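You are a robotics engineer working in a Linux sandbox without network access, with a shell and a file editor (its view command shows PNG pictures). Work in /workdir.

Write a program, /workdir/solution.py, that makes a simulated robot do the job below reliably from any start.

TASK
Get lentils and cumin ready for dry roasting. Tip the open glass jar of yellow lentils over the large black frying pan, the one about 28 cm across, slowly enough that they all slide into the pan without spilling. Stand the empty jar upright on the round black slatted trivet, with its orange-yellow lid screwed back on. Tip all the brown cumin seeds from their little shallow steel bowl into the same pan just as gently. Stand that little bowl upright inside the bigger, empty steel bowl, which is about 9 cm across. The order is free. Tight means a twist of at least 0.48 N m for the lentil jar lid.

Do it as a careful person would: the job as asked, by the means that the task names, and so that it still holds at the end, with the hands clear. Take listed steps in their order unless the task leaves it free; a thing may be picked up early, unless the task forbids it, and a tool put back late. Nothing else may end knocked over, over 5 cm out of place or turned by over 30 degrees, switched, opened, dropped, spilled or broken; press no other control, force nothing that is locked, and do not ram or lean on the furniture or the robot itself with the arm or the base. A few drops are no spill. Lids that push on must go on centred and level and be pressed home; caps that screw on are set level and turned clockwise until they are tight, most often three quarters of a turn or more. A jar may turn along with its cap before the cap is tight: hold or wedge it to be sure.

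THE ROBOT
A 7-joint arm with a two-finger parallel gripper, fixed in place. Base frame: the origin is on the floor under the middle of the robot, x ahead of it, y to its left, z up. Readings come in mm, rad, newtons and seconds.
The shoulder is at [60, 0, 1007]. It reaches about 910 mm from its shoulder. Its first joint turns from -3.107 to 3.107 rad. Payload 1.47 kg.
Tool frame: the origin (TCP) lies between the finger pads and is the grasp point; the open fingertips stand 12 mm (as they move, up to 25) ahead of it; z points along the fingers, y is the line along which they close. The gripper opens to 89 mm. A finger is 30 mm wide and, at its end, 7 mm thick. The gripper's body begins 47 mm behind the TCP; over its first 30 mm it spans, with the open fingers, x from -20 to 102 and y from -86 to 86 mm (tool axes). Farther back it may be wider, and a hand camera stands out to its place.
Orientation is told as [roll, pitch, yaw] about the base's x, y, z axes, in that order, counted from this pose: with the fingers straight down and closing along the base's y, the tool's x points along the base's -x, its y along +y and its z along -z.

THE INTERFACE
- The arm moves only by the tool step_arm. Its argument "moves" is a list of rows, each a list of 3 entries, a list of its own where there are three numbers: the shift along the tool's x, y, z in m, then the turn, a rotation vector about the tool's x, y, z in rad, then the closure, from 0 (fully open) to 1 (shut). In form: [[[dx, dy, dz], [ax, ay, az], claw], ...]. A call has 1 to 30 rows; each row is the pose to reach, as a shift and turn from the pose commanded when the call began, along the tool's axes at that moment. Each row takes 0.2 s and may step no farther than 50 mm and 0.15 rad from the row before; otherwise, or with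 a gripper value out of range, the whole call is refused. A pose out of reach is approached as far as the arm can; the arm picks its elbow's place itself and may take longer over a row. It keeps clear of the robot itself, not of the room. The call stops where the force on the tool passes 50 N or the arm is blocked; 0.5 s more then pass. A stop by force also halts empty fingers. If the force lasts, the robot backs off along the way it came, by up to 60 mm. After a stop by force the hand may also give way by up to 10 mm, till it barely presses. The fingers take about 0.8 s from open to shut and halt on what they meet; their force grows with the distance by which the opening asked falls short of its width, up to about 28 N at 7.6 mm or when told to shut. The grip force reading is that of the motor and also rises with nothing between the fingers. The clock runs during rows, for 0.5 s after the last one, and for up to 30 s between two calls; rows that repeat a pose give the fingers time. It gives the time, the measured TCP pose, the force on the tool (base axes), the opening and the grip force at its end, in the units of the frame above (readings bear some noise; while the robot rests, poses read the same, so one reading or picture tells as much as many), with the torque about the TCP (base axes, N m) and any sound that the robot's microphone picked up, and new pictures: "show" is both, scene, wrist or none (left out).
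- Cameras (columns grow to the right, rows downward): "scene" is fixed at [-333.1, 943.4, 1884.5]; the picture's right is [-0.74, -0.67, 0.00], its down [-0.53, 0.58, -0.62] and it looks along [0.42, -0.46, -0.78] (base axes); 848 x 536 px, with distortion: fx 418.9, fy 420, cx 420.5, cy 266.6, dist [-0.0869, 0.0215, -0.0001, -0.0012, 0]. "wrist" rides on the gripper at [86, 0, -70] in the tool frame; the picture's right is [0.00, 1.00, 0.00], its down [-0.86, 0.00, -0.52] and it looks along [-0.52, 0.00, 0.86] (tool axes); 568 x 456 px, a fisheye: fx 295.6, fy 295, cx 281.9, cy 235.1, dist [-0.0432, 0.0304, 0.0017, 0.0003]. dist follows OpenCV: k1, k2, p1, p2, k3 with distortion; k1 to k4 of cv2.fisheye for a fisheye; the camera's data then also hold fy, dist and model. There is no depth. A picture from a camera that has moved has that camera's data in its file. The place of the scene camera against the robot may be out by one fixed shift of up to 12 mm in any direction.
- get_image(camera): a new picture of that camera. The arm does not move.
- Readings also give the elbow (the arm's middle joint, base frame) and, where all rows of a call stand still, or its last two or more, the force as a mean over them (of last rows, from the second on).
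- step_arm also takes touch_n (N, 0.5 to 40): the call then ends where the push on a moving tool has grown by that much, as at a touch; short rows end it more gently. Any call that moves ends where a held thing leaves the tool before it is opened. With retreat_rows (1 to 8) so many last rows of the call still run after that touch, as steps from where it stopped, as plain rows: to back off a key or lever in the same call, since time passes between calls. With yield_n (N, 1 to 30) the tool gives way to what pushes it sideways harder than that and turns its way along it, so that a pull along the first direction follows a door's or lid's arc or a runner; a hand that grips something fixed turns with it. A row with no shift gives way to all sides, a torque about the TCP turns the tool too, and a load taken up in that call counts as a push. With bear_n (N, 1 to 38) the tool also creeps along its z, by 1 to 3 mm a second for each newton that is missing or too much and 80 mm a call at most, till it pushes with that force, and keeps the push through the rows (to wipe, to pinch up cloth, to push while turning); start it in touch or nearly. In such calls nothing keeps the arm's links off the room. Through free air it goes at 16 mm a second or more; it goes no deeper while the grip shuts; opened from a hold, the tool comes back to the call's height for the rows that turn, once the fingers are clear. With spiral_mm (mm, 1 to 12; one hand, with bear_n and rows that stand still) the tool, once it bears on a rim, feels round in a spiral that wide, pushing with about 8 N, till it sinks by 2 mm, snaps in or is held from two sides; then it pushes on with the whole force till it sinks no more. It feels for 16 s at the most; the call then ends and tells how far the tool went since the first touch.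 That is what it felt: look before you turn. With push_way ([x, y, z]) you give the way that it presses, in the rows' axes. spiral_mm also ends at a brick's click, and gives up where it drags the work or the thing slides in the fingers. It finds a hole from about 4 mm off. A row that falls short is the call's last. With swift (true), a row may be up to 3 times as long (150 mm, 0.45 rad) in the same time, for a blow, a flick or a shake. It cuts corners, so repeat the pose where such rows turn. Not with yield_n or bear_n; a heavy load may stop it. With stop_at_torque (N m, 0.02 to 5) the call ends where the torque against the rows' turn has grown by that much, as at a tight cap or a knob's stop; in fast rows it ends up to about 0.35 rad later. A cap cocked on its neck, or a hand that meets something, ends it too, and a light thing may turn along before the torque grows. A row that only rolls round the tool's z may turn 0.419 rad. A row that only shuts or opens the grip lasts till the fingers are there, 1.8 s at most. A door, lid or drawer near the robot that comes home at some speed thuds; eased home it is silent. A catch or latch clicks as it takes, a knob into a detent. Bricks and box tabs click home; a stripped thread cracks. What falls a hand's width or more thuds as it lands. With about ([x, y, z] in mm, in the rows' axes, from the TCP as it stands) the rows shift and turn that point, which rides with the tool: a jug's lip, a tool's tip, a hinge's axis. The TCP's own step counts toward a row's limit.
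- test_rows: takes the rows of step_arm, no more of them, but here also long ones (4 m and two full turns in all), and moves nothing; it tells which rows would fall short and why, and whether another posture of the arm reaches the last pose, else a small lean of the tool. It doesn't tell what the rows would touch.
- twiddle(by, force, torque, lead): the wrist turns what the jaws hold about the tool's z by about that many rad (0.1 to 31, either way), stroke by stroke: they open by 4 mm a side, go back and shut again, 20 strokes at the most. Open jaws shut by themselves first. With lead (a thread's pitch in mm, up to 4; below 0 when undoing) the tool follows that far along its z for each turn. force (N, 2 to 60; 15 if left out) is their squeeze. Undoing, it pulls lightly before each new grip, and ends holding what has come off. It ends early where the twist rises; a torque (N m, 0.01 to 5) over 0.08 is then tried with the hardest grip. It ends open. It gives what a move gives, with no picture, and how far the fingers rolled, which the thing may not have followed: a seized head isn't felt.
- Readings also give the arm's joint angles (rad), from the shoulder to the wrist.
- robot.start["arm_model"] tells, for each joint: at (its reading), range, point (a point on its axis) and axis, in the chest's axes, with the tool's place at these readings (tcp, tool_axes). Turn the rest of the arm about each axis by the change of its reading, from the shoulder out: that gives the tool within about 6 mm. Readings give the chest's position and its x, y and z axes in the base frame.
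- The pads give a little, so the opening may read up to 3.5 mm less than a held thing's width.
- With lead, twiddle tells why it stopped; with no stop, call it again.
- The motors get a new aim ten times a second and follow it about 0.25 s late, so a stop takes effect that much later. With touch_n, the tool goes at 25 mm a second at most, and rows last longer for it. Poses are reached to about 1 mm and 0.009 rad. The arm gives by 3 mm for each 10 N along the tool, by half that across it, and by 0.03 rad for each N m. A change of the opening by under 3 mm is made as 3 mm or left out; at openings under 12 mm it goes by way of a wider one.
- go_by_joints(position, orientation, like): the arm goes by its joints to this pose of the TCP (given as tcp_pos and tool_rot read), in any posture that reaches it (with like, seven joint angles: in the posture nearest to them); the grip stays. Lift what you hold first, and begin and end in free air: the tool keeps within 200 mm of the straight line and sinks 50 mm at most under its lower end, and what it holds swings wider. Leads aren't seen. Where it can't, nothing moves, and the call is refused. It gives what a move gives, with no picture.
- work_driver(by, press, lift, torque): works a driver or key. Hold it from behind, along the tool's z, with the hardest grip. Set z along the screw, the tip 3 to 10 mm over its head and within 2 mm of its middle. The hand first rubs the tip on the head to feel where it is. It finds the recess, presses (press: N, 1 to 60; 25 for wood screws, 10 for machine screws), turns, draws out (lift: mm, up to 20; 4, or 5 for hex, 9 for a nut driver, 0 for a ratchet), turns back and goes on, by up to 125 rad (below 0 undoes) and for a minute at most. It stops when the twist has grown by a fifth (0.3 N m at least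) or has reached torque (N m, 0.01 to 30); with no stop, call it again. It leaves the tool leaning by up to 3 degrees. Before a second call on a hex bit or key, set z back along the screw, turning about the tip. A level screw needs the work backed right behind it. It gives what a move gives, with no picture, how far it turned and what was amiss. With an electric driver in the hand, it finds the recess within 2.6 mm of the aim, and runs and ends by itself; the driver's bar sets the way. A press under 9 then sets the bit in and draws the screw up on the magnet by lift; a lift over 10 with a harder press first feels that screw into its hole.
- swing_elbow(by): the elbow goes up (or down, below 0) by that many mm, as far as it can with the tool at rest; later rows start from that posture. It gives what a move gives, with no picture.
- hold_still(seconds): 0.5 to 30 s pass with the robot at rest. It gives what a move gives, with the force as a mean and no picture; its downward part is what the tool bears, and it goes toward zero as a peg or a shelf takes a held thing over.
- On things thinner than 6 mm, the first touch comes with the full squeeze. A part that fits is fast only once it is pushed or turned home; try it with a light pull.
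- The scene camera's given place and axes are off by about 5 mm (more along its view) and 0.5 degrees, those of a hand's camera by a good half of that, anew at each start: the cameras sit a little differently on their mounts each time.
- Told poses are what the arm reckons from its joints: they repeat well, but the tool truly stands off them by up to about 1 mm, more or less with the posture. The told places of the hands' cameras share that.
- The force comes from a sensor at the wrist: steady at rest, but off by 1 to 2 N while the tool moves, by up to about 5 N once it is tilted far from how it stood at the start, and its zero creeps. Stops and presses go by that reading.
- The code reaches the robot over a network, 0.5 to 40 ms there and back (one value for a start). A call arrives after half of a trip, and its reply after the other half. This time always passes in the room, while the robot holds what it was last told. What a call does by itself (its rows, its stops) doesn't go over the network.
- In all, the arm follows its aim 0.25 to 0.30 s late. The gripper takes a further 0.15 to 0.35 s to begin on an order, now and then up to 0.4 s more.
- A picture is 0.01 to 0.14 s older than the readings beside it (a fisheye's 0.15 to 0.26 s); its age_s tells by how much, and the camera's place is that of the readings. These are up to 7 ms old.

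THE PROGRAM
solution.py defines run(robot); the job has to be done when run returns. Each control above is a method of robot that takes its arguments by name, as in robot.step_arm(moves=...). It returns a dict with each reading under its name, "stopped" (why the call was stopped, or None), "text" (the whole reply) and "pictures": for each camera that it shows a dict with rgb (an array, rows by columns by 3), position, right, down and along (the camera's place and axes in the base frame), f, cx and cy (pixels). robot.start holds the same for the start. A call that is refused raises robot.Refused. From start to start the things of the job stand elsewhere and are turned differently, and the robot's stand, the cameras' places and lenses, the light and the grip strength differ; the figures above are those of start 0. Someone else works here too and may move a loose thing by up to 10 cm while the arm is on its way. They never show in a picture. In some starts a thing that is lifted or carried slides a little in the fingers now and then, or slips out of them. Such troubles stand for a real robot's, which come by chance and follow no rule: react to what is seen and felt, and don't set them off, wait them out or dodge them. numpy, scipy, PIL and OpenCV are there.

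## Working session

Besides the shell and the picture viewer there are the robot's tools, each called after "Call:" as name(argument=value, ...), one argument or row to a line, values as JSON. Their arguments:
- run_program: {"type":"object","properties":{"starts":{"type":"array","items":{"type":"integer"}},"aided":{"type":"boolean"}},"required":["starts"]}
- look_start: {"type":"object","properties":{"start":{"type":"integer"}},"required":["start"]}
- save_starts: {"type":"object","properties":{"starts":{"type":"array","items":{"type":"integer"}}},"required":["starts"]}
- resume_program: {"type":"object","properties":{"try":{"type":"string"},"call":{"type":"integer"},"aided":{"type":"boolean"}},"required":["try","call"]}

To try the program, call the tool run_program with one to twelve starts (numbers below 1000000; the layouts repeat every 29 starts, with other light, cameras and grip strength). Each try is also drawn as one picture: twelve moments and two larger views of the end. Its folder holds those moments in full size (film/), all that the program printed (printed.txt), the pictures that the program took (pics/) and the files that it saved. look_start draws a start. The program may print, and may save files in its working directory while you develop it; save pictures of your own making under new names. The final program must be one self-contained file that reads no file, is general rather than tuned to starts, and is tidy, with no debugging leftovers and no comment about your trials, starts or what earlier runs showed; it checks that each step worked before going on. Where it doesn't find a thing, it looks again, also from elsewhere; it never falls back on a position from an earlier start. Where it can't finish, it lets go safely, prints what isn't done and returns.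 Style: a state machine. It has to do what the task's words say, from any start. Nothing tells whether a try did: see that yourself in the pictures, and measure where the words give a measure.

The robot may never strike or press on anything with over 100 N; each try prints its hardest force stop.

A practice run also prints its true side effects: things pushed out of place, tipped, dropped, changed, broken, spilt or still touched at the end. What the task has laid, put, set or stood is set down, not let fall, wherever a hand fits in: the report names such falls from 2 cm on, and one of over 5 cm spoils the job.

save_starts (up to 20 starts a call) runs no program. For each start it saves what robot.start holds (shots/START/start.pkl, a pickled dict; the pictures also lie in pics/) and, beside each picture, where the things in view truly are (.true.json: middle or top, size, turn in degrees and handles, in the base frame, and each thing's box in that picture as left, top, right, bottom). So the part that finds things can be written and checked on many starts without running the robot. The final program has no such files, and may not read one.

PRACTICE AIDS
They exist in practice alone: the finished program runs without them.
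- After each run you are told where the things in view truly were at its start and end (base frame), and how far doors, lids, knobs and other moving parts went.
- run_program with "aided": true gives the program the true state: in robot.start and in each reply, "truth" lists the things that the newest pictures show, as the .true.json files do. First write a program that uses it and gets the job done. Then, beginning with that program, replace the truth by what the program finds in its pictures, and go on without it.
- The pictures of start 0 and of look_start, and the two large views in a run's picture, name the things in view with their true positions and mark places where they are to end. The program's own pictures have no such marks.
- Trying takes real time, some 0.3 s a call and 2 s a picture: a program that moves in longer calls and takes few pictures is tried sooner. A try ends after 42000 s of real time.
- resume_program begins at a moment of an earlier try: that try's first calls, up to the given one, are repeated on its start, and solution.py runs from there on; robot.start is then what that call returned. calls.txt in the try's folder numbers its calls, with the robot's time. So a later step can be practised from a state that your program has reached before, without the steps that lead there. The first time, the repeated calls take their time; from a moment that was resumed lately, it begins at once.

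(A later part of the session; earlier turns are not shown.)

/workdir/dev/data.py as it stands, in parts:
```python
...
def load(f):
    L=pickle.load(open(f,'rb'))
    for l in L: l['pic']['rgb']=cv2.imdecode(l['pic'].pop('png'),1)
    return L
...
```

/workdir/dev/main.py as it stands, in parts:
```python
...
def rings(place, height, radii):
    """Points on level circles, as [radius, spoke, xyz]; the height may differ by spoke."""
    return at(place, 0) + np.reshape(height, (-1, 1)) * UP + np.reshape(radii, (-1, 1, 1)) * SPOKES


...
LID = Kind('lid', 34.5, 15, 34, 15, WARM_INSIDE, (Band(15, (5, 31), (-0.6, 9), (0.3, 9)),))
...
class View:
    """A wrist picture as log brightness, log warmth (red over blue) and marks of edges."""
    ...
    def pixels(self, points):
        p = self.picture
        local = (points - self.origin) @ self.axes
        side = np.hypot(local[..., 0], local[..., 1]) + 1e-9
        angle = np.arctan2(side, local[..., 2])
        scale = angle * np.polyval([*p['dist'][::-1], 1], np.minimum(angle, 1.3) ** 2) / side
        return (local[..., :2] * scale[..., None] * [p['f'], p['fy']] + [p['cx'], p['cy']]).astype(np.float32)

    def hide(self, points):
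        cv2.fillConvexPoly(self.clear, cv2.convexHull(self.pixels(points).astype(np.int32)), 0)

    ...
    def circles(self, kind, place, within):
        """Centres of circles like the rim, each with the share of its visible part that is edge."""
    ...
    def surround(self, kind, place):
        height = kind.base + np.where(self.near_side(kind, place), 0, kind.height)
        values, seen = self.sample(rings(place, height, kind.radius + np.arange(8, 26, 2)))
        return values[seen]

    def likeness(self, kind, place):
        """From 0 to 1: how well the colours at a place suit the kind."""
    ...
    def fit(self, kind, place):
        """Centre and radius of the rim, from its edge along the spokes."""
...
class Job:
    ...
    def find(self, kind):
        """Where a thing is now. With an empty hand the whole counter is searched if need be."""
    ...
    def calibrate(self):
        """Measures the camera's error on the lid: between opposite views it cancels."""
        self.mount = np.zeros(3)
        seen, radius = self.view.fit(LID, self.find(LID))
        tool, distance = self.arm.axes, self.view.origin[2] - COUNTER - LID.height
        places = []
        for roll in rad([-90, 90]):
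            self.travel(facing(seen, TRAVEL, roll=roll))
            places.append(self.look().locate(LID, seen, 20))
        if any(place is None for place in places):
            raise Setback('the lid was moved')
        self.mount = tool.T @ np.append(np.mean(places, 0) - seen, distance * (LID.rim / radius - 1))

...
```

```bash
cd /workdir; sed -n 355,540p dev/main.py
```

```text
        angles = Rotation.from_matrix(pose.axes @ TOOL_ZERO.T).as_euler('xyz')
        try:
            self.reply = self.robot.go_by_joints(position=pose.point.tolist(), orientation=angles.tolist(),
                                                 like=[float(q) for q in like])
        except self.robot.Refused:
            return False
        self.pose = pose
        return True

    def follow(self, poses, **options):
        """Runs through the poses; False where the arm stopped or fell short."""
        def miss(pose):
            return np.linalg.norm(pose.point - self.point) + 150 * np.linalg.norm(turn_vector(pose.axes @ self.axes.T))

        for first in range(0, len(poses), 30):
            part = poses[first:first + 30]
            moves = [self.row(pose.point - self.point, turn_vector(pose.axes @ self.axes.T)) for pose in part]
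            self.reply = self.robot.step_arm(moves=moves, **options)
            self.pose = part[-1]
            if self.reply['stopped'] or miss(self.pose) > 12:
                self.pose = replace(min(part, key=miss), point=self.point)
                return False
        return True

    def go(self, pose, step=30., angle=0.1, arc=False, rest=0, **options):
        if not self.follow(between(self.pose, pose, step, angle, arc) + [pose] * rest, **options):
            raise Setback(f"the arm did not get there: {self.reply['stopped'] or 'out of reach'}")

    def rise(self, height, step=20.):
        for _ in range(3):
            if self.height < height - 5:
                self.follow(between(self.pose, self.pose.raised_to(height), step, 0.1, False))

    def travel(self, pose, height=TRAVEL, step=35.):
        """Up, across at that height at least, and down; it ends at rest."""
        self.rise(height)
        self.go(pose.raised_to(max(height, pose.height)), step, arc=True, rest=2 * (pose.height >= height))
        if pose.height < height:
            self.go(pose, 20., rest=2)

    def nudge(self, shift=np.zeros(3), rotation=np.zeros(3), rows=1, rest=0, **options):
        """Moves on from the commanded pose, which under load is not the measured one."""
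        moves = [self.row(shift * min(k / rows, 1), rotation * min(k / rows, 1)) for k in range(1, rows + rest + 1)]
        self.reply = self.robot.step_arm(moves=moves, **options)
        self.pose = replace(self.pose, point=self.point)

    def touch_down(self, lowest, force=3.):
        """Sinks till the tool or what it holds bears on something; False if it never does."""
        self.nudge(rest=2)
        free = self.force[2]
        for _ in range(4):
            self.nudge(UP * (lowest - self.height), rows=int(np.clip((self.height - lowest) / 2, 1, 30)),
                       touch_n=force)
            if not self.reply['stopped']:
                return self.force[2] - free > force / 2
            self.nudge(-UP, rest=2)
            if self.force[2] - free > force / 4:
                return True
        return False

    def set_gap(self, gap):
        self.claw = float(np.clip(1 - gap / OPEN, 0, 1))
        self.nudge()


# ---------------------------------------------------------------- grips

@dataclass(frozen=True)
class Grip:
    """How a thing is taken: the TCP's place against it, the openings and the way in."""
    height: float
    opening: float              # gap on the way in and out
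    width: tuple                # gaps that show the thing is held
    lean: float = 0.
    short: float = 0.           # towards the shoulder from the thing's axis
    aside: float = 0.           # along the tool's y
    hover: float = 60.          # the way in begins that much higher
    back: float = 0.            # and that much nearer to the shoulder

    def pose(self, place, base=0., roll=0.):
        pose = facing(place, base + self.height, self.lean, roll, self.short)
        return pose.shifted(self.aside * pose.axes[:, 1])

    def above(self, pose):
        return pose.shifted(self.hover * UP - self.back * heading(pose.azimuth))


JAR_SIDE = Grip(76, OPEN, (72, 81), rad(72), short=3, hover=85, back=27)
JAR_TOP = Grip(97, OPEN, (72, 81), rad(20), short=3, hover=75, back=10)
LID_TOP = Grip(20.5, 82, (63, 72), hover=70)
BOWL_SIDE = Grip(31, 74, (55, 64), rad(50), short=9)
BOWL_TOP = Grip(27, 74, (55, 64))
BOWL_WALL = Grip(37.7, 24, (3, 11), aside=28)
WALL_OFFSET = 21.               # TCP from the steel bowl's axis: room for the outer finger
LID_SEATED = 135.5              # heights of the TCP: holding the lid on the neck,
LID_PRESSED = 151.5             # and with the fingertips on the screwed-down lid


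@dataclass
class Load:
    kind: Kind
    grip: Grip
    taken_at: Pose
    shape: np.ndarray           # its outline in the tool's axes


# ---------------------------------------------------------------- the job

class Job:
    def __init__(self, robot):
        self.robot, self.arm = robot, Arm(robot)
        self.mount = np.zeros(3)    # the wrist camera's error, in the tool's axes
        self.places = {}            # name: (kind, place) as last seen
        self.view = None
        self.load = None
        self.grid = self.clutter = None
        self.to_do = {'lentils': 'the lentils are not in the pan',
                      'lid': 'the lid is not screwed tight on the jar',
                      'jar': 'the jar does not stand on the trivet',
                      'cumin': 'the cumin is not in the pan',
                      'bowl': 'the little bowl does not stand in the steel bowl'}

    # ------------------------------------------------------------ looking

    def place(self, kind):
        return self.places[kind.name][1]

    def note(self, kind, place):
        self.places[kind.name] = (kind, np.array(place[:2]))

    def others(self, kind):
        return [known for name, known in self.places.items() if name != kind.name]

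    def look(self):
        arm = self.arm
        picture = self.robot.get_image(camera='wrist')['pictures']['wrist']
        self.view = View(picture, arm.point, arm.axes, arm.gap, self.mount)
        if self.load:
            self.view.hide(arm.point + self.load.shape @ arm.axes.T)
        return self.view

    def look_down_on(self, kind, place):
        height = kind.base + (350 if kind is PAN else 270)
        self.travel(camera_over(place, height, short=30 if self.load else 0))
        return self.look()

    def inspect(self, kind, guess):
        """Looks straight down on a place, and follows the thing if it stands off it."""
        for _ in range(3):
            if not 250 < reach(guess) < 830:
                break
            place = self.look_down_on(kind, guess).locate(kind, guess, 135)
            if place is None or any(apart(place, other) < 0.8 * its.radius and its.base == kind.base
                                    for its, other in self.others(kind)):
                break
            if apart(place, guess) < 15:
                self.note(kind, place)
                return place
            guess = place
        return None

    def sweep(self, again=False):
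        views = []
        azimuths = rad([95, 65, 35, 5, -25] if again else [95, 55, 15, -25])
        for azimuth in sorted(azimuths, reverse=self.arm.pose.azimuth > azimuths.mean()):
            self.travel(camera_over(polar(azimuth, 440 if again else 510), 340 if again else 420, rad(31)))
            views.append(self.look())
        return views

    def search(self, kind, views):
        """Inspects the likeliest places that the views show."""
        found = [s for view in views for s in view.sightings(kind, view.origin, 380) if reach(s[1]) < 830]
        tried = []
        for _, guess in sorted(found, key=lambda sighting: -sighting[0]):
            if (len(tried) < 3 and all(apart(guess, place) > 70 for place in tried)
                    and all(apart(guess, place) > its.radius + 15 for its, place in self.others(kind))):
                tried.append(guess)
                if (place := self.inspect(kind, guess)) is not None:
                    return place
        return None

    def find(self, kind):
        """Where a thing is now. With an empty hand the whole counter is searched if need be."""
        place = self.inspect(kind, self.place(kind)) if kind.name in self.places else None
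        for again in (False, True):
            if place is None and not self.load:
```

```bash
cd /workdir; python - <<'E'
import re
p='dev/main.py'; s=open(p).read()
s=s.replace("""        seen, radius = self.view.fit(LID, self.find(LID))
""","""        seen = self.find(LID)
        radius = self.view.fit(LID, seen)[1]
""")
open(p,'w').write(s)
E
cat > dev/mk.sh <<'E'
#!/bin/sh
cd /workdir; cat dev/main.py dev/hook.py > solution.py; python -c "import solution" && echo ok
E
chmod +x dev/mk.sh; dev/mk.sh
```

```text
ok
```

Call:
run_program(
  starts=[0],
  aided=true,
)

```text
start 0: the program ran to its end; ended at 536 s after 305 calls; force stops 0; side effects: none; picture: runs/023_start0/film.png
truly, at the start (base frame, mm): lentil jar middle [518.0, 304.0, 976.0], turned 55.0 degrees; frying pan middle [8.0, 699.0, 958.0], turned 135.0 degrees; trivet middle [660.0, 101.0, 924.0], turned 138.0 degrees; cumin bowl middle [337.0, 468.0, 926.0], turned -135.0 degrees; steel serving bowl middle [191.0, 390.0, 935.0], turned 42.0 degrees; lentil jar lid middle [332.0, 332.0, 922.0], turned -45.0 degrees
truly, at the end (base frame, mm): lentil jar middle [520.0, 297.0, 976.0], turned 48.0 degrees; frying pan middle [8.0, 699.0, 958.0], turned 135.0 degrees; trivet middle [660.0, 101.0, 924.0], turned 138.0 degrees; cumin bowl middle [188.0, 392.0, 930.0], turned -124.0 degrees; steel serving bowl middle [194.0, 390.0, 935.0], turned 41.0 degrees; lentil jar lid middle [332.0, 332.0, 922.0], turned -45.0 degrees; dried chilli middle [359.0, 597.0, 922.0], turned -31.0 degrees
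truly, parts that move: top right drawer unit pan drawer slides from 0 (shut) to 475 (open) mm: 0 at the start, 0 to 0 on the way, 0 at the end; front right knob turns from 0 (shut) to 180 (open) degrees: 0 at the start, 0 to 0 on the way, 0 at the end; front right coil turns from 0 (shut) to 100 (open) degrees: -0 at the start, -0 to -0 on the way, -0 at the end; back right knob turns from 0 (shut) to 180 (open) degrees: 0 at the start, 0 to 0 on the way, 0 at the end
empty_jar: the pan is not under the hand
empty_jar: the pan is not under the hand
empty_jar: the pan is not under the hand
empty_jar: the pan is not under the hand
empty_jar: the pan is not under the hand
empty_jar: the pan is not under the hand
Not done: the lentils are not in the pan; the lid is not screwed tight on the jar; the jar does not stand on the trivet.
```

```bash
cd /workdir; cut -c1-230 runs/023_start0/trace.txt | sed -n 1,75p
```

```text
1 4s survey/unfold [457.8, 135.0, 1224.5] F[-0.2, 0.0, 0.1] T0.01 g88.9 q[0.5, -0.1, -0.2, 1.3, -0.0, 1.9, 0.0]   | 
2 7s survey/sweep/travel/travel/go [487.2, -199.1, 1232.3] F[-0.1, -0.3, 0.1] T0.0 g88.9 q[0.2, -0.4, -0.4, 1.9, -0.3, 1.1, 0.2]   | 
3 look survey/sweep/look 
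4 10s survey/sweep/travel/travel/go [518.7, 122.0, 1230.0] F[-0.4, 0.2, -0.2] T0.0 g88.9 q[0.4, -0.4, -0.1, 1.9, -0.1, 1.1, 0.1]   | 
5 look survey/sweep/look 
6 14s survey/sweep/travel/travel/go [329.6, 386.8, 1231.4] F[-0.6, 0.3, -0.3] T-0.01 g88.9 q[0.8, -0.4, 0.1, 1.9, 0.1, 1.1, -0.0]   | 
7 look survey/sweep/look 
8 17s survey/sweep/travel/travel/go [18.8, 469.3, 1231.1] F[-0.6, -0.2, -0.1] T0.02 g88.9 q[1.1, -0.4, 0.4, 1.9, 0.2, 1.1, -0.2]   | 
9 look survey/sweep/look 
10 20s survey/search/inspect/look_down_on/travel/travel/go [295.8, 288.7, 1087.8] F[-0.6, -0.1, -0.2] T-0.01 g88.9 q[0.8, -0.6, 0.1, 2.4, 0.1, 1.1, -0.1]   | 
11 22s survey/search/inspect/look_down_on/travel/travel/go [295.0, 288.5, 1089.9] F[-0.4, -0.2, -0.2] T-0.01 g88.9 q[0.8, -0.7, 0.1, 2.4, 0.1, 1.1, -0.1]   | 
12 look survey/search/inspect/look_down_on/look 
13 22s survey/calibrate/find/inspect/look_down_on/travel/travel/go [295.1, 286.7, 1090.1] F[-0.2, 0.0, -0.1] T-0.01 g88.9 q[0.8, -0.7, 0.1, 2.4, 0.1, 1.1, -0.1]   | 
14 24s survey/calibrate/find/inspect/look_down_on/travel/travel/go [294.2, 287.6, 1090.1] F[-0.2, -0.1, 0.0] T0.0 g88.9 q[0.8, -0.6, 0.1, 2.4, 0.1, 1.1, -0.1]   | 
15 look survey/calibrate/find/inspect/look_down_on/look 
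16 29s survey/calibrate/travel/travel/go [330.8, 330.6, 1090.2] F[-0.1, -0.3, -0.2] T0.01 g88.9 q[1.0, -0.2, -0.1, 1.9, -0.0, 1.4, -1.6]   | 
17 look survey/calibrate/look 
18 35s survey/calibrate/travel/travel/go [330.0, 330.9, 1090.0] F[0.0, 0.0, -0.1] T0.01 g88.9 q[0.8, -0.2, 0.0, 1.9, 0.0, 1.4, 1.4]   | 
19 37s survey/calibrate/travel/travel/go [330.6, 330.7, 1090.0] F[0.1, -0.2, 0.1] T0.01 g88.9 q[0.8, -0.2, 0.1, 1.9, 0.0, 1.4, 1.6]   | 
20 look survey/calibrate/look 
21 42s survey/search/inspect/look_down_on/travel/travel/go [470.3, 269.5, 1089.8] F[-0.5, -0.3, -0.3] T0.0 g88.9 q[0.8, -0.2, -0.2, 2.1, -0.1, 1.0, 0.0]   | 
22 44s survey/search/inspect/look_down_on/travel/travel/go [470.0, 271.4, 1089.8] F[-0.2, -0.1, -0.1] T0.01 g88.9 q[0.8, -0.2, -0.2, 2.0, -0.1, 1.0, 0.0]   | 
23 look survey/search/inspect/look_down_on/look 
24 46s survey/search/inspect/look_down_on/travel/travel/go [600.6, 84.7, 1091.5] F[-0.5, -0.1, 0.0] T0.0 g88.9 q[0.6, -0.0, -0.4, 1.8, -0.0, 1.0, 0.0]   | 
25 47s survey/search/inspect/look_down_on/travel/travel/go [600.1, 86.2, 1090.3] F[-0.1, -0.0, 0.1] T0.01 g88.9 q[0.6, -0.0, -0.4, 1.9, -0.0, 1.0, 0.0]   | 
26 look survey/search/inspect/look_down_on/look 
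27 51s survey/search/inspect/look_down_on/travel/travel/go [307.2, 417.1, 1089.3] F[-0.2, -0.4, -0.2] T0.02 g88.9 q[1.0, -0.3, 0.0, 2.1, 0.0, 1.0, -0.0]   | 
28 53s survey/search/inspect/look_down_on/travel/travel/go [307.4, 416.6, 1089.9] F[-0.3, -0.1, -0.1] T0.01 g88.9 q[1.0, -0.2, 0.0, 2.1, 0.0, 1.0, -0.0]   | 
29 look survey/search/inspect/look_down_on/look 
30 56s survey/search/inspect/look_down_on/travel/travel/go [68.3, 577.5, 1167.9] F[-0.6, -0.2, 0.0] T-0.02 g88.9 q[1.2, 0.1, 0.3, 1.5, -0.0, 1.2, 0.0]   | 
31 look survey/search/inspect/look_down_on/look 
32 59s survey/search/inspect/look_down_on/travel/travel/go [171.8, 334.6, 1090.1] F[-0.6, -0.3, -0.8] T-0.01 g88.9 q[1.1, -0.7, 0.1, 2.4, 0.1, 1.1, -0.1]   | 
33 60s survey/search/inspect/look_down_on/travel/travel/go [172.4, 335.7, 1090.8] F[-0.1, 0.0, -0.2] T0.0 g88.9 q[1.1, -0.7, 0.1, 2.4, 0.1, 1.1, -0.1]   | 
34 look survey/search/inspect/look_down_on/look 
35 62s empty_jar/find/inspect/look_down_on/travel/travel/go [469.7, 270.0, 1089.3] F[-0.4, 0.2, 0.3] T-0.02 g88.9 q[0.8, -0.2, -0.2, 2.0, -0.0, 1.0, 0.0]   | 
36 64s empty_jar/find/inspect/look_down_on/travel/travel/go [469.7, 270.8, 1089.3] F[-0.3, -0.3, -0.4] T0.0 g88.9 q[0.8, -0.2, -0.2, 2.1, -0.1, 1.0, 0.0]   | 
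37 look empty_jar/find/inspect/look_down_on/look 
38 65s empty_jar/empty/take/travel/rise [470.7, 271.4, 1140.5] F[-0.3, -0.3, -0.1] T0.01 g88.9 q[0.8, -0.2, -0.1, 1.9, -0.0, 1.1, 0.0]   | 
39 67s empty_jar/empty/take/travel/unfold [492.7, 285.9, 1140.0] F[-0.8, -0.3, -1.1] T-0.06 g88.9 q[0.8, -0.4, -0.1, 2.6, 0.4, -0.4, -0.4]   | 
40 68s empty_jar/empty/take/travel/travel/go [493.3, 285.8, 1089.8] F[-1.1, 0.0, -0.9] T-0.08 g88.9 q[1.0, -0.3, -0.3, 2.7, 0.2, -0.6, -0.2]   | 
41 69s empty_jar/empty/take/travel/travel/go [491.5, 285.8, 1076.3] F[-1.2, -0.1, -0.9] T-0.05 g88.9 q[1.0, -0.2, -0.3, 2.7, 0.2, -0.6, -0.2]   | 
42 look empty_jar/empty/take/look 
43 70s empty_jar/empty/take/set_gap/nudge [491.5, 285.8, 1076.6] F[-1.2, -0.2, -0.8] T-0.09 g88.9 q[1.0, -0.2, -0.3, 2.7, 0.2, -0.6, -0.2]   | 
44 75s empty_jar/empty/take/go [515.8, 301.0, 990.3] F[-1.1, -0.2, -1.1] T-0.08 g88.9 q[1.0, 0.2, -0.4, 2.6, -0.1, -0.9, 0.1]   | 
45 77s empty_jar/empty/take/set_gap/nudge [515.9, 300.8, 990.6] F[-1.7, 0.5, -0.9] T-0.03 g76.4 q[1.0, 0.2, -0.4, 2.6, -0.1, -0.9, 0.1]   | 
46 78s empty_jar/empty/take/nudge [516.0, 300.7, 990.6] F[-2.1, 0.7, -1.0] T-0.09 g76.4 q[1.0, 0.2, -0.4, 2.6, -0.1, -0.9, 0.1]   | 
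47 79s empty_jar/empty/lift/go [516.1, 300.8, 1020.2] F[-1.1, -0.3, -5.4] T-0.06 g76.4 q[1.0, 0.1, -0.4, 2.6, -0.0, -0.8, 0.0]   | jar [519, 303, 1006] y54 t0
48 81s empty_jar/empty/pour/travel/travel/rise [515.6, 301.2, 1071.7] F[-1.4, -0.2, -4.5] T-0.1 g76.4 q[1.0, -0.1, -0.4, 2.6, 0.1, -0.6, -0.1]   | jar [519, 303, 1058] y54 t1
49 87s empty_jar/empty/pour/travel/travel/go [101.1, 659.4, 1078.6] F[-0.8, -0.4, -4.9] T-0.11 g76.4 q[1.4, 0.2, 0.0, 2.2, -0.2, -0.5, 0.1]   | jar [101, 663, 1064] y109 t0
50 88s empty_jar/empty/pour/travel/travel/go [102.2, 660.3, 1080.0] F[-0.5, -0.4, -4.9] T-0.08 g76.4 q[1.4, 0.2, 0.0, 2.2, -0.2, -0.5, 0.1]   | jar [102, 664, 1066] y109 t0
51 92s empty_jar/empty/pour/go [101.9, 660.0, 1080.2] F[-1.0, -0.4, -5.0] T-0.15 g76.4 q[1.6, 0.2, -0.2, 2.2, -0.3, -0.5, -0.7]   | jar [112, 665, 1071] y118 t52
52 look empty_jar/empty/pour/look 
53 93s recover/rise [101.8, 660.0, 1089.4] F[-0.9, -0.2, -5.1] T-0.14 g76.4 q[1.6, 0.2, -0.2, 2.2, -0.3, -0.5, -0.7]   | jar [112, 665, 1080] y117 t52
54 96s recover/go [101.7, 660.4, 1090.1] F[-0.7, -0.1, -4.8] T-0.12 g76.4 q[1.4, 0.2, 0.1, 2.2, -0.2, -0.5, 0.1]   | jar [102, 664, 1076] y109 t0
55 102s recover/travel/go [514.7, 300.5, 1089.9] F[-1.2, -0.2, -4.7] T-0.07 g76.4 q[1.0, -0.2, -0.3, 2.6, 0.1, -0.6, -0.2]   | jar [518, 302, 1076] y54 t0
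56 103s recover/travel/go [515.6, 301.4, 1090.1] F[-1.4, -0.4, -4.9] T-0.08 g76.4 q[1.0, -0.2, -0.3, 2.6, 0.1, -0.6, -0.2]   | 
57 104s recover/set_down/go [515.6, 300.7, 1010.8] F[-1.0, -0.5, -5.0] T-0.04 g76.4 q[1.0, 0.1, -0.4, 2.6, -0.0, -0.8, 0.1]   | jar [519, 303, 997] y54 t0
58 106s recover/set_down/touch_down/nudge [515.4, 300.9, 1011.2] F[-0.9, -0.6, -5.1] T-0.02 g76.4 q[1.0, 0.1, -0.4, 2.6, -0.0, -0.8, 0.1]   | 
59 109s recover/set_down/touch_down/nudge [515.4, 300.3, 990.7] F[-1.3, -0.4, -4.2] T-0.09 g76.4 q[0.9, 0.2, -0.4, 2.6, -0.0, -0.9, 0.1] STOP:stopped in row 13: the force on the tool changed by as much as was ask  | jar [518, 302,
60 110s recover/set_down/touch_down/nudge [515.3, 300.5, 990.7] F[-2.0, -0.2, -2.5] T-0.1 g76.4 q[0.9, 0.2, -0.4, 2.6, -0.0, -0.9, 0.1]   | 
61 111s recover/set_down/let_go/set_gap/nudge [515.2, 300.3, 989.6] F[-1.7, -0.1, -0.9] T-0.11 g88.9 q[0.9, 0.2, -0.4, 2.6, -0.0, -0.9, 0.1]   | 
62 114s recover/set_down/let_go/go [492.9, 285.0, 1074.6] F[-1.4, -0.2, -1.2] T-0.1 g88.9 q[0.9, -0.2, -0.3, 2.7, 0.1, -0.6, -0.1]   | 
63 115s recover/set_down/let_go/set_gap/nudge [492.7, 285.2, 1074.4] F[-1.4, -0.3, -1.2] T-0.1 g88.9 q[0.9, -0.2, -0.3, 2.7, 0.1, -0.6, -0.1]   | 
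64 116s recover/set_gap/nudge [492.8, 285.2, 1074.4] F[-1.4, -0.3, -1.3] T-0.11 g88.9 q[0.9, -0.2, -0.3, 2.7, 0.1, -0.6, -0.1]   | 
65 117s recover/rise [492.9, 285.1, 1090.5] F[-1.6, -0.3, -1.2] T-0.1 g88.9 q[0.9, -0.3, -0.3, 2.7, 0.2, -0.6, -0.2]   | 
66 117s recover/set_gap/nudge [492.9, 285.0, 1090.3] F[-1.6, -0.3, -1.2] T-0.09 g88.9 q[0.9, -0.3, -0.3, 2.7, 0.2, -0.6, -0.2]   | 
67 119s empty_jar/find/inspect/look_down_on/travel/rise [492.6, 285.3, 1140.5] F[-1.3, -0.5, -1.0] T-0.05 g88.9 q[0.8, -0.4, -0.1, 2.6, 0.3, -0.4, -0.3]   | 
68 121s empty_jar/find/inspect/look_down_on/travel/unfold [470.3, 270.5, 1140.5] F[-0.7, -0.1, -0.4] T0.0 g88.9 q[0.6, -0.2, -0.0, 1.9, -0.0, 1.1, 0.0]   | 
69 122s empty_jar/find/inspect/look_down_on/travel/travel/go [470.1, 271.4, 1089.6] F[-0.4, -0.4, -0.3] T0.02 g88.9 q[0.6, -0.2, -0.0, 2.0, -0.0, 1.0, 0.0]   | 
70 123s empty_jar/find/inspect/look_down_on/travel/travel/go [470.2, 271.1, 1089.9] F[-0.5, -0.1, -0.5] T0.0 g88.9 q[0.6, -0.2, -0.0, 2.0, -0.0, 1.0, 0.0]   | 
71 look empty_jar/find/inspect/look_down_on/look 
72 124s empty_jar/empty/take/travel/rise [470.4, 271.6, 1139.7] F[-0.4, -0.4, -0.5] T0.01 g88.9 q[0.6, -0.2, -0.0, 1.9, -0.0, 1.1, 0.0]   | 
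73 127s empty_jar/empty/take/travel/unfold [492.5, 284.9, 1139.8] F[-1.4, -0.4, -1.2] T-0.08 g88.9 q[0.8, -0.4, -0.1, 2.6, 0.3, -0.4, -0.3]   | 
74 128s empty_jar/empty/take/travel/travel/go [492.7, 285.2, 1089.8] F[-1.2, -0.5, -1.3] T-0.04 g88.9 q[0.9, -0.3, -0.3, 2.7, 0.2, -0.6, -0.2]   | 
75 129s empty_jar/empty/take/travel/travel/go [493.1, 285.0, 1076.1] F[-1.3, -0.4, -0.9] T-0.08 g88.9 q[0.9, -0.2, -0.3, 2.7, 0.2, -0.6, -0.2]   | 
```

View /workdir/runs/023_start0/film.png

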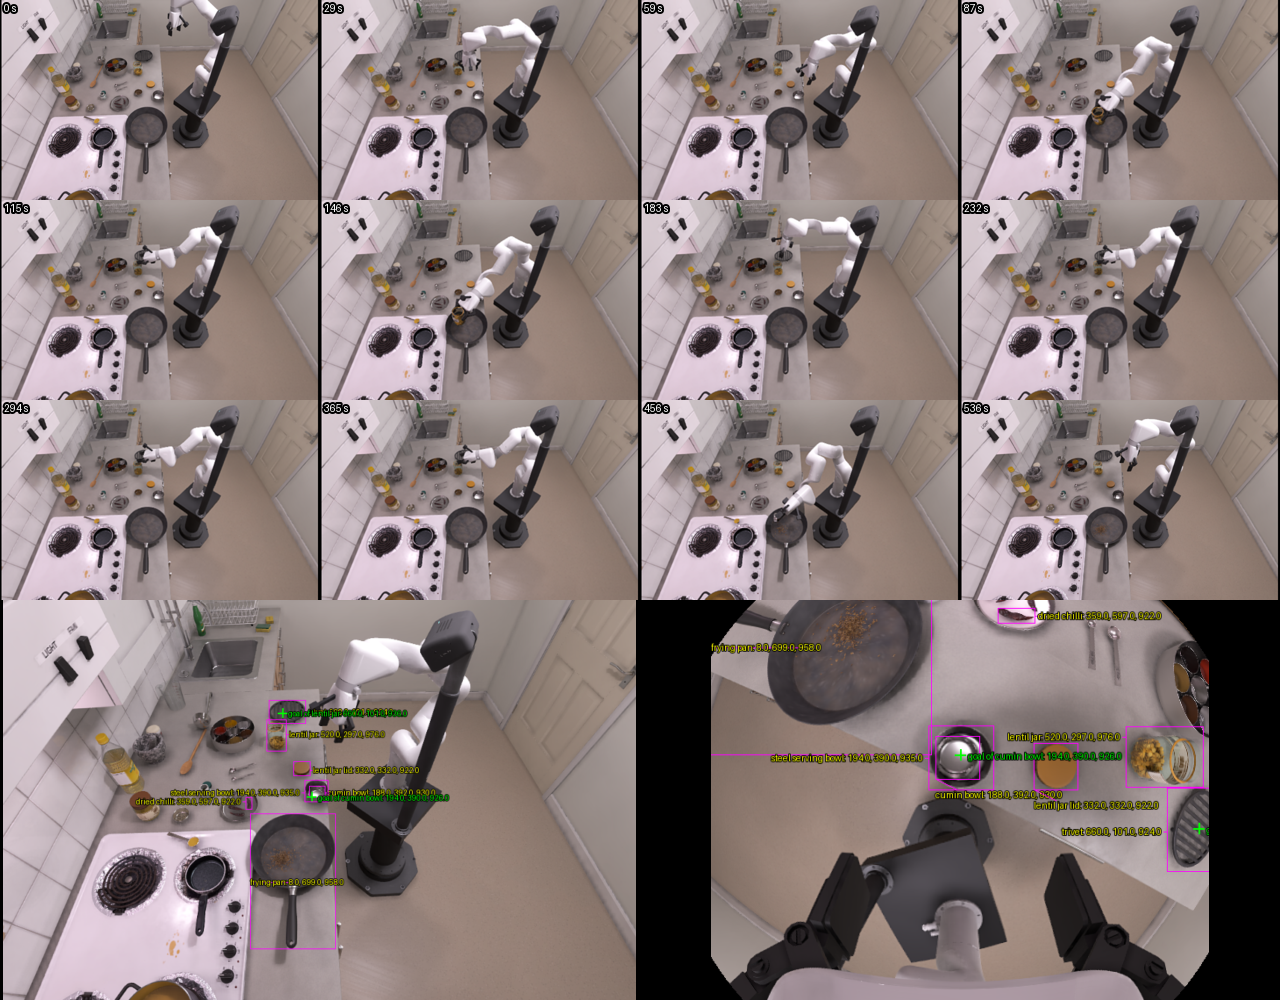

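```bash
cd /workdir; cat > dev/lk.py <<'E'
import sys,pickle,importlib.util,numpy as np,cv2
sys.path.insert(0,'/workdir/dev')
import main as M
def looks(run):
    return pickle.load(open(f'/workdir/runs/{run}/looks.pkl','rb'))
def view(l):
    p=dict(l['pic']); p['rgb']=cv2.imdecode(p['png'],1)
    v=M.View(p,l['tcp'],l['axes'],l['gap'],l['mount'])
    if l['load'] is not None: v.hide(l['tcp']+l['load']@l['axes'].T)
    return v
def get(run,n): return [l for l in looks(run) if l['n']==n][0]
def draw(v,circles=(),mask=True):
    im=v.picture['rgb'].copy()
    if mask:
        cs,_=cv2.findContours(v.clear.copy(),cv2.RETR_LIST,cv2.CHAIN_APPROX_NONE); cv2.drawContours(im,cs,-1,(0,255,255),1)
    for k,pl,col in circles:
        for x,y in v.pixels(M.rings(pl,k.base+k.rim_height,k.rim))[0][::2]: cv2.circle(im,(int(round(x)),int(round(y))),1,col,-1)
    return im
def sheet(ims,out,cols=3,scale=1):
    ims=[cv2.resize(i,None,fx=scale,fy=scale,interpolation=cv2.INTER_AREA if scale<1 else cv2.INTER_CUBIC) for i in ims]
    while len(ims)%cols: ims.append(np.zeros_like(ims[0]))
    cv2.imwrite('/workdir/view/'+out,np.vstack([np.hstack(ims[i:i+cols]) for i in range(0,len(ims),cols)])[...,::-1])
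E
python - <<'E'
import sys; sys.path.insert(0,'dev')
from lk import *
L=looks('023_start0'); ims=[]
seen=set()
for l in L:
    if 'pour' in l['tag'] and l['tag'] not in seen:
        seen.add(l['tag'])
        v=view(l); pl=l['places']['frying pan']
        print(l['n'],pl,[(round(s,2),c.round(),round(v.likeness(M.PAN,c),2)) for s,c in v.circles(M.PAN,pl,130)], len(v.surround(M.PAN,pl)))
        ims.append(draw(v,[(M.PAN,pl,(255,0,0))]))
sheet(ims,'a.png',2)
E
grep -n "empty_bowl\|nest_bowl" runs/023_start0/trace.txt | cut -c1-200 | cut -d: -f2- | sed 's/travel\/travel/tr/; s/inspect\/look_down_on/i/' | head -80
```

```text
52 [ 71.20632738 635.67516919] [(np.float32(0.33), array([ 69., 634.]), np.float32(1.0))] 145
255 [ 71.20632738 635.67516919] [(np.float32(0.84), array([ 69., 634.]), np.float32(1.0)), (np.float32(0.42), array([118., 644.]), np.float32(0.3)), (np.float32(0.4), array([111., 616.]), np.float32(0.3)), (np.float32(0.4), array([ 94., 599.]), np.float32(0.3))] 358
237 414s empty_bowl/find/i/travel/rise [493.1, 280.3, 1140.0] F[-1.6, -0.6, -1.2] T-0.05 g88.9 q[0.8, -0.4, -0.1, 2.6, 0.3, -0.4, -0.3]   | 
238 416s empty_bowl/find/i/travel/unfold [307.7, 417.9, 1140.2] F[-0.6, -0.6, -0.3] T0.01 g88.9 q[0.9, -0.2, 0.1, 1.9, 0.0, 1.1, -0.0]   | 
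239 417s empty_bowl/find/i/tr/go [307.7, 416.8, 1089.8] F[-0.6, -0.3, -0.5] T0.01 g88.9 q[1.0, -0.2, 0.0, 2.1, 0.0, 1.0, -0.0]   | 
240 418s empty_bowl/find/i/tr/go [307.4, 417.8, 1089.5] F[-0.8, -0.4, -0.5] T-0.01 g88.9 q[1.0, -0.3, 0.0, 2.1, 0.0, 1.0, -0.0]   | 
241 look empty_bowl/find/i/look 
242 419s empty_bowl/empty/take/travel/rise [307.6, 417.5, 1140.0] F[-0.8, -0.5, -1.2] T-0.01 g88.9 q[1.0, -0.2, 0.0, 1.9, 0.0, 1.1, 0.0]   | 
243 421s empty_bowl/empty/take/travel/unfold [332.5, 458.6, 1140.1] F[-1.1, -0.6, -1.3] T-0.06 g88.9 q[1.0, -0.3, 0.0, 2.3, 0.0, 0.3, -0.0]   | 
244 422s empty_bowl/empty/take/tr/go [332.0, 458.9, 1090.2] F[-1.0, -0.3, -1.1] T-0.05 g88.9 q[1.0, -0.3, 0.0, 2.4, 0.1, 0.1, -0.0]   | 
245 424s empty_bowl/empty/take/tr/go [332.1, 458.9, 1005.7] F[-1.2, -0.4, -1.2] T-0.05 g88.9 q[1.1, -0.2, -0.0, 2.6, 0.1, -0.1, -0.1]   | 
246 look empty_bowl/empty/take/look 
247 426s empty_bowl/empty/take/set_gap/nudge [332.1, 458.9, 1005.7] F[-1.2, -0.5, -1.3] T-0.09 g73.6 q[1.1, -0.2, -0.0, 2.6, 0.1, -0.1, -0.1]   | 
248 429s empty_bowl/empty/take/go [332.3, 458.4, 945.8] F[-1.0, -0.4, -1.0] T-0.04 g73.6 q[1.0, -0.0, 0.1, 2.6, 0.1, -0.3, -0.0]   | 
249 431s empty_bowl/empty/take/set_gap/nudge [332.3, 458.3, 946.0] F[-1.0, -0.6, -0.9] T-0.05 g60.1 q[1.0, -0.0, 0.1, 2.6, 0.1, -0.3, -0.0]   | 
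250 432s empty_bowl/empty/take/nudge [332.3, 458.3, 946.0] F[-1.0, -0.6, -0.9] T-0.06 g60.1 q[1.0, -0.0, 0.1, 2.6, 0.1, -0.3, -0.0]   | 
251 433s empty_bowl/empty/lift/go [332.4, 457.8, 976.1] F[-1.1, -0.4, -1.6] T-0.08 g60.1 q[1.0, -0.1, 0.0, 2.6, -0.0, -0.2, 0.0]   | cumin [338, 467, 956] y-135 t1
252 434s empty_bowl/empty/pour/tr/rise [332.5, 458.3, 1025.8] F[-1.2, -0.6, -1.6] T-0.09 g60.1 q[1.1, -0.2, -0.1, 2.5, -0.1, -0.1, 0.0]   | cumin [338, 467, 1006] y-135 t1
253 439s empty_bowl/empty/pour/tr/go [101.6, 659.9, 1079.6] F[-1.0, -0.3, -1.5] T-0.06 g60.1 q[1.6, 0.1, -0.1, 2.0, 0.2, 0.2, -0.2]   | cumin [102, 670, 1060] y-105 t0
254 442s empty_bowl/empty/pour/go [101.3, 660.2, 1079.9] F[-1.1, -0.6, -1.3] T-0.1 g60.1 q[1.5, 0.1, 0.0, 2.0, 0.2, 0.2, -0.7]   | cumin [106, 672, 1061] y-85 t23
255 look empty_bowl/empty/pour/look 
256 448s empty_bowl/empty/pour/go [101.3, 660.3, 1057.8] F[-1.2, -0.3, -1.7] T-0.18 g60.1 q[0.9, 0.4, 0.7, 2.2, 0.1, -0.7, -1.4]   | cumin [110, 680, 1049] y-64 t60
257 450s empty_bowl/empty/pour/go [101.6, 660.4, 1055.5] F[-1.2, -0.7, -2.2] T-0.18 g60.1 q[0.9, 0.5, 0.7, 2.2, 0.0, -0.9, -1.5]   | cumin [110, 681, 1049] y-61 t66
258 456s empty_bowl/empty/pour/go [102.4, 659.7, 1054.6] F[-1.4, -0.8, -1.8] T-0.22 g60.1 q[1.1, 0.4, 0.5, 2.2, -0.0, -0.9, -2.1]   | cumin [111, 681, 1055] y-49 t100
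259 463s empty_bowl/empty/pour/go [101.2, 660.4, 1055.0] F[-1.4, -0.5, -2.1] T-0.21 g60.1 q[1.3, 0.4, 0.3, 2.2, -0.1, -0.9, -2.7]   | cumin [106, 682, 1061] y-54 t126
260 464s empty_bowl/empty/pour/go [101.2, 660.4, 1055.0] F[-1.3, -0.6, -2.1] T-0.19 g60.1 q[1.3, 0.4, 0.3, 2.2, -0.1, -0.9, -2.7]   | 
261 470s empty_bowl/empty/pour/go [102.7, 660.1, 1080.4] F[-0.6, -0.5, -1.5] T-0.07 g60.1 q[1.7, 0.1, -0.2, 2.0, 0.2, 0.2, -0.2]   | cumin [103, 671, 1060] y-105 t0
262 475s empty_bowl/empty/stand_at/tr/go [319.1, 446.6, 1025.9] F[-0.8, -0.9, -1.4] T-0.04 g60.1 q[1.1, -0.3, -0.2, 2.6, -0.4, -0.0, 0.3]   | cumin [324, 456, 1006] y-134 t0
263 476s empty_bowl/empty/stand_at/set_down/go [321.3, 446.9, 965.9] F[-0.8, -1.1, -1.6] T-0.01 g60.1 q[0.7, -0.1, 0.3, 2.6, -0.3, -0.3, 0.2]   | cumin [327, 456, 946] y-134 t1
264 477s empty_bowl/empty/stand_at/set_down/touch_down/nudge [321.1, 446.9, 966.1] F[-1.1, -0.8, -1.4] T-0.04 g60.1 q[0.7, -0.1, 0.3, 2.6, -0.3, -0.3, 0.2]   | 
265 480s empty_bowl/empty/stand_at/set_down/touch_down/nudge [321.0, 447.5, 945.9] F[-1.0, -0.9, -1.4] T-0.03 g60.1 q[0.6, -0.0, 0.4, 2.7, -0.1, -0.3, 0.1] STOP:stopped in row 13: the force on the
266 481s empty_bowl/empty/stand_at/set_down/touch_down/nudge [321.3, 447.7, 945.8] F[-0.7, -0.7, 0.2] T0.01 g60.1 q[0.6, -0.0, 0.4, 2.7, -0.1, -0.4, 0.1]   | 
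267 482s empty_bowl/empty/stand_at/set_down/let_go/set_gap/nudge [321.2, 447.2, 944.6] F[-0.8, -0.4, -0.3] T-0.07 g73.6 q[0.6, -0.0, 0.4, 2.7, -0.1, -0.3, 0.1]   | 
268 485s empty_bowl/empty/stand_at/set_down/let_go/go [320.5, 447.6, 1005.2] F[-1.2, -1.0, -1.1] T-0.04 g73.6 q[1.1, -0.2, -0.1, 2.6, -0.5, -0.1, 0.4]   | 
269 486s empty_bowl/empty/stand_at/set_down/let_go/set_gap/nudge [320.5, 447.6, 1005.3] F[-0.9, -0.8, -1.4] T-0.02 g88.9 q[1.1, -0.2, -0.1, 2.6, -0.5, -0.1, 0.4]   | 
270 488s empty_bowl/find/i/travel/rise [319.9, 447.3, 1140.3] F[-0.8, -1.0, -1.2] T-0.02 g88.9 q[1.3, -0.4, -0.3, 2.4, -0.3, 0.3, 0.2]   | 
271 490s empty_bowl/find/i/travel/unfold [295.8, 406.1, 1140.0] F[-0.4, -0.7, -0.3] T0.02 g88.9 q[1.0, -0.3, 0.0, 2.0, 0.0, 1.1, -0.0]   | 
272 491s empty_bowl/find/i/tr/go [296.7, 405.8, 1090.3] F[-0.4, -0.8, -0.9] T0.01 g88.9 q[1.0, -0.3, 0.0, 2.1, 0.0, 1.0, -0.0]   | 
273 492s empty_bowl/find/i/tr/go [296.4, 406.1, 1089.1] F[-0.5, -0.9, -0.8] T0.01 g88.9 q[1.0, -0.3, 0.0, 2.1, 0.0, 1.0, -0.0]   | 
274 look empty_bowl/find/i/look 
275 493s nest_bowl/find/i/tr/go [172.2, 335.2, 1089.4] F[-0.4, -0.7, -1.1] T-0.01 g88.9 q[1.1, -0.7, 0.1, 2.4, 0.1, 1.1, -0.1]   | 
276 495s nest_bowl/find/i/tr/go [171.8, 336.2, 1090.9] F[-0.5, -0.9, -1.0] T-0.01 g88.9 q[1.1, -0.7, 0.1, 2.4, 0.1, 1.1, -0.1]   | 
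277 look nest_bowl/find/i/look 
278 496s nest_bowl/find/i/tr/go [297.1, 405.2, 1089.5] F[-0.5, -0.7, -0.9] T0.01 g88.9 q[1.0, -0.3, 0.1, 2.1, 0.0, 1.0, -0.0]   | 
279 498s nest_bowl/find/i/tr/go [296.9, 405.3, 1090.0] F[-0.4, -0.7, -0.9] T0.02 g88.9 q[1.0, -0.3, 0.1, 2.1, 0.0, 1.0, -0.0]   | 
280 look nest_bowl/find/i/look 
281 499s nest_bowl/take/tr/go [350.8, 439.4, 1089.8] F[-0.3, -1.1, -0.9] T0.0 g88.9 q[0.9, 0.2, 0.0, 1.5, -0.0, 1.5, -0.0]   | 
282 501s nest_bowl/take/tr/go [349.5, 440.6, 1012.5] F[-0.3, -0.6, -1.0] T0.0 g88.9 q[0.9, 0.2, 0.1, 1.7, -0.0, 1.3, -0.0]   | 
283 look nest_bowl/take/look 
284 503s nest_bowl/take/set_gap/nudge [349.5, 440.5, 1012.7] F[-0.4, -0.7, -0.8] T0.01 g23.7 q[0.9, 0.2, 0.1, 1.7, -0.0, 1.3, -0.0]   | 
285 506s nest_bowl/take/go [349.9, 440.7, 952.6] F[-0.6, -0.9, -0.3] T0.02 g23.7 q[0.9, 0.2, 0.1, 1.8, -0.0, 1.1, -0.0]   | 
286 507s nest_bowl/take/set_gap/nudge [349.7, 440.9, 954.2] F[-1.0, -0.9, 1.0] T0.03 g8.8 q[0.9, 0.2, 0.1, 1.8, -0.0, 1.1, -0.0]   | cumin [328, 454, 926] y-132 t2
287 508s nest_bowl/take/nudge [349.7, 441.0, 954.3] F[-1.5, -0.9, 2.0] T0.03 g8.8 q[0.9, 0.2, 0.1, 1.8, -0.0, 1.1, -0.0]   | 
288 510s nest_bowl/lift/go [349.8, 440.1, 983.0] F[-0.2, -0.7, -0.7] T0.02 g7.5 q[0.9, 0.2, 0.1, 1.8, -0.0, 1.2, -0.0]   | cumin [329, 453, 952] y-132 t11
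289 512s nest_bowl/find/i/tr/rise [349.9, 441.9, 1089.0] F[-0.1, -0.5, -0.9] T0.0 g7.5 q[0.9, 0.2, 0.1, 1.5, -0.0, 1.5, -0.0]   | cumin [329, 454, 1058] y-132 t11
290 515s nest_bowl/find/i/tr/go [163.8, 306.5, 1089.8] F[-0.6, -0.9, -1.3] T0.01 g7.5 q[1.1, -0.8, 0.1, 2.5, 0.1, 1.2, -0.1]   | cumin [144, 325, 1061] y-122 t22
291 516s nest_bowl/find/i/tr/go [163.4, 307.6, 1090.2] F[-0.5, -0.8, -1.1] T0.01 g7.5 q[1.1, -0.8, 0.1, 2.5, 0.1, 1.1, -0.1]   | 
292 look nest_bowl/find/i/look 
293 518s nest_bowl/tr/go [211.3, 383.6, 1090.0] F[-0.9, -1.0, -1.3] T0.02 g7.5 q[1.1, -0.2, 0.1, 1.9, 0.0, 1.4, -0.1]   | cumin [189, 392, 1058] y-121 t11
294 519s nest_bowl/tr/go [210.0, 383.6, 1014.8] F[-0.4, -0.7, -1.2] T0.0 g7.5 q[1.1, -0.2, 0.1, 2.1, 0.0, 1.2, -0.1]   | cumin [188, 392, 983] y-121 t11
295 520s nest_bowl/set_down/go [211.1, 383.5, 984.3] F[-0.5, -0.7, -0.8] T0.03 g7.5 q[1.0, -0.2, 0.1, 2.2, 0.0, 1.1, -0.1]   | cumin [189, 392, 953] y-121 t11
296 522s nest_bowl/set_down/touch_down/nudge [211.2, 383.6, 984.6] F[-0.5, -0.6, -0.8] T0.02 g7.5 q[1.0, -0.2, 0.1, 2.2, 0.0, 1.1, -0.1]   | 
297 524s nest_bowl/set_down/touch_down/nudge [211.2, 383.7, 965.0] F[-0.5, -1.2, -0.3] T0.03 g7.5 q[1.0, -0.2, 0.1, 2.2, 0.0, 1.1, -0.1] STOP:stopped in row 12: the force on the tool changed by as
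298 526s nest_bowl/set_down/touch_down/nudge [211.3, 383.9, 965.0] F[-0.4, -0.8, 1.4] T0.02 g7.5 q[1.0, -0.2, 0.1, 2.2, 0.0, 1.1, -0.1]   | 
299 527s nest_bowl/set_down/let_go/set_gap/nudge [211.1, 383.9, 963.6] F[-0.4, -0.5, 0.2] T0.02 g11.7 q[1.0, -0.2, 0.1, 2.2, 0.0, 1.1, -0.1]   | cumin [188, 392, 930] y-124 t0; steel [194, 390, 93
300 529s nest_bowl/set_down/let_go/go [210.9, 383.5, 1024.4] F[-0.7, -0.8, -1.1] T0.02 g11.7 q[1.0, -0.2, 0.1, 2.1, 0.0, 1.3, -0.1]   | 
301 531s nest_bowl/set_down/let_go/set_gap/nudge [211.2, 383.4, 1023.7] F[-0.6, -0.9, -0.8] T0.02 g88.9 q[1.0, -0.2, 0.1, 2.1, 0.0, 1.3, -0.1]   | 
302 532s nest_bowl/i/tr/rise [210.9, 382.9, 1090.1] F[0.0, -0.6, -1.0] T0.02 g88.9 q[1.0, -0.2, 0.1, 1.9, 0.0, 1.4, -0.1]   | 
303 534s nest_bowl/i/tr/go [173.2, 337.0, 1093.4] F[-0.6, -0.9, -1.2] T-0.01 g88.9 q[1.1, -0.7, 0.1, 2.4, 0.1, 1.1, -0.1]   | 
304 look nest_bowl/i/look 
```

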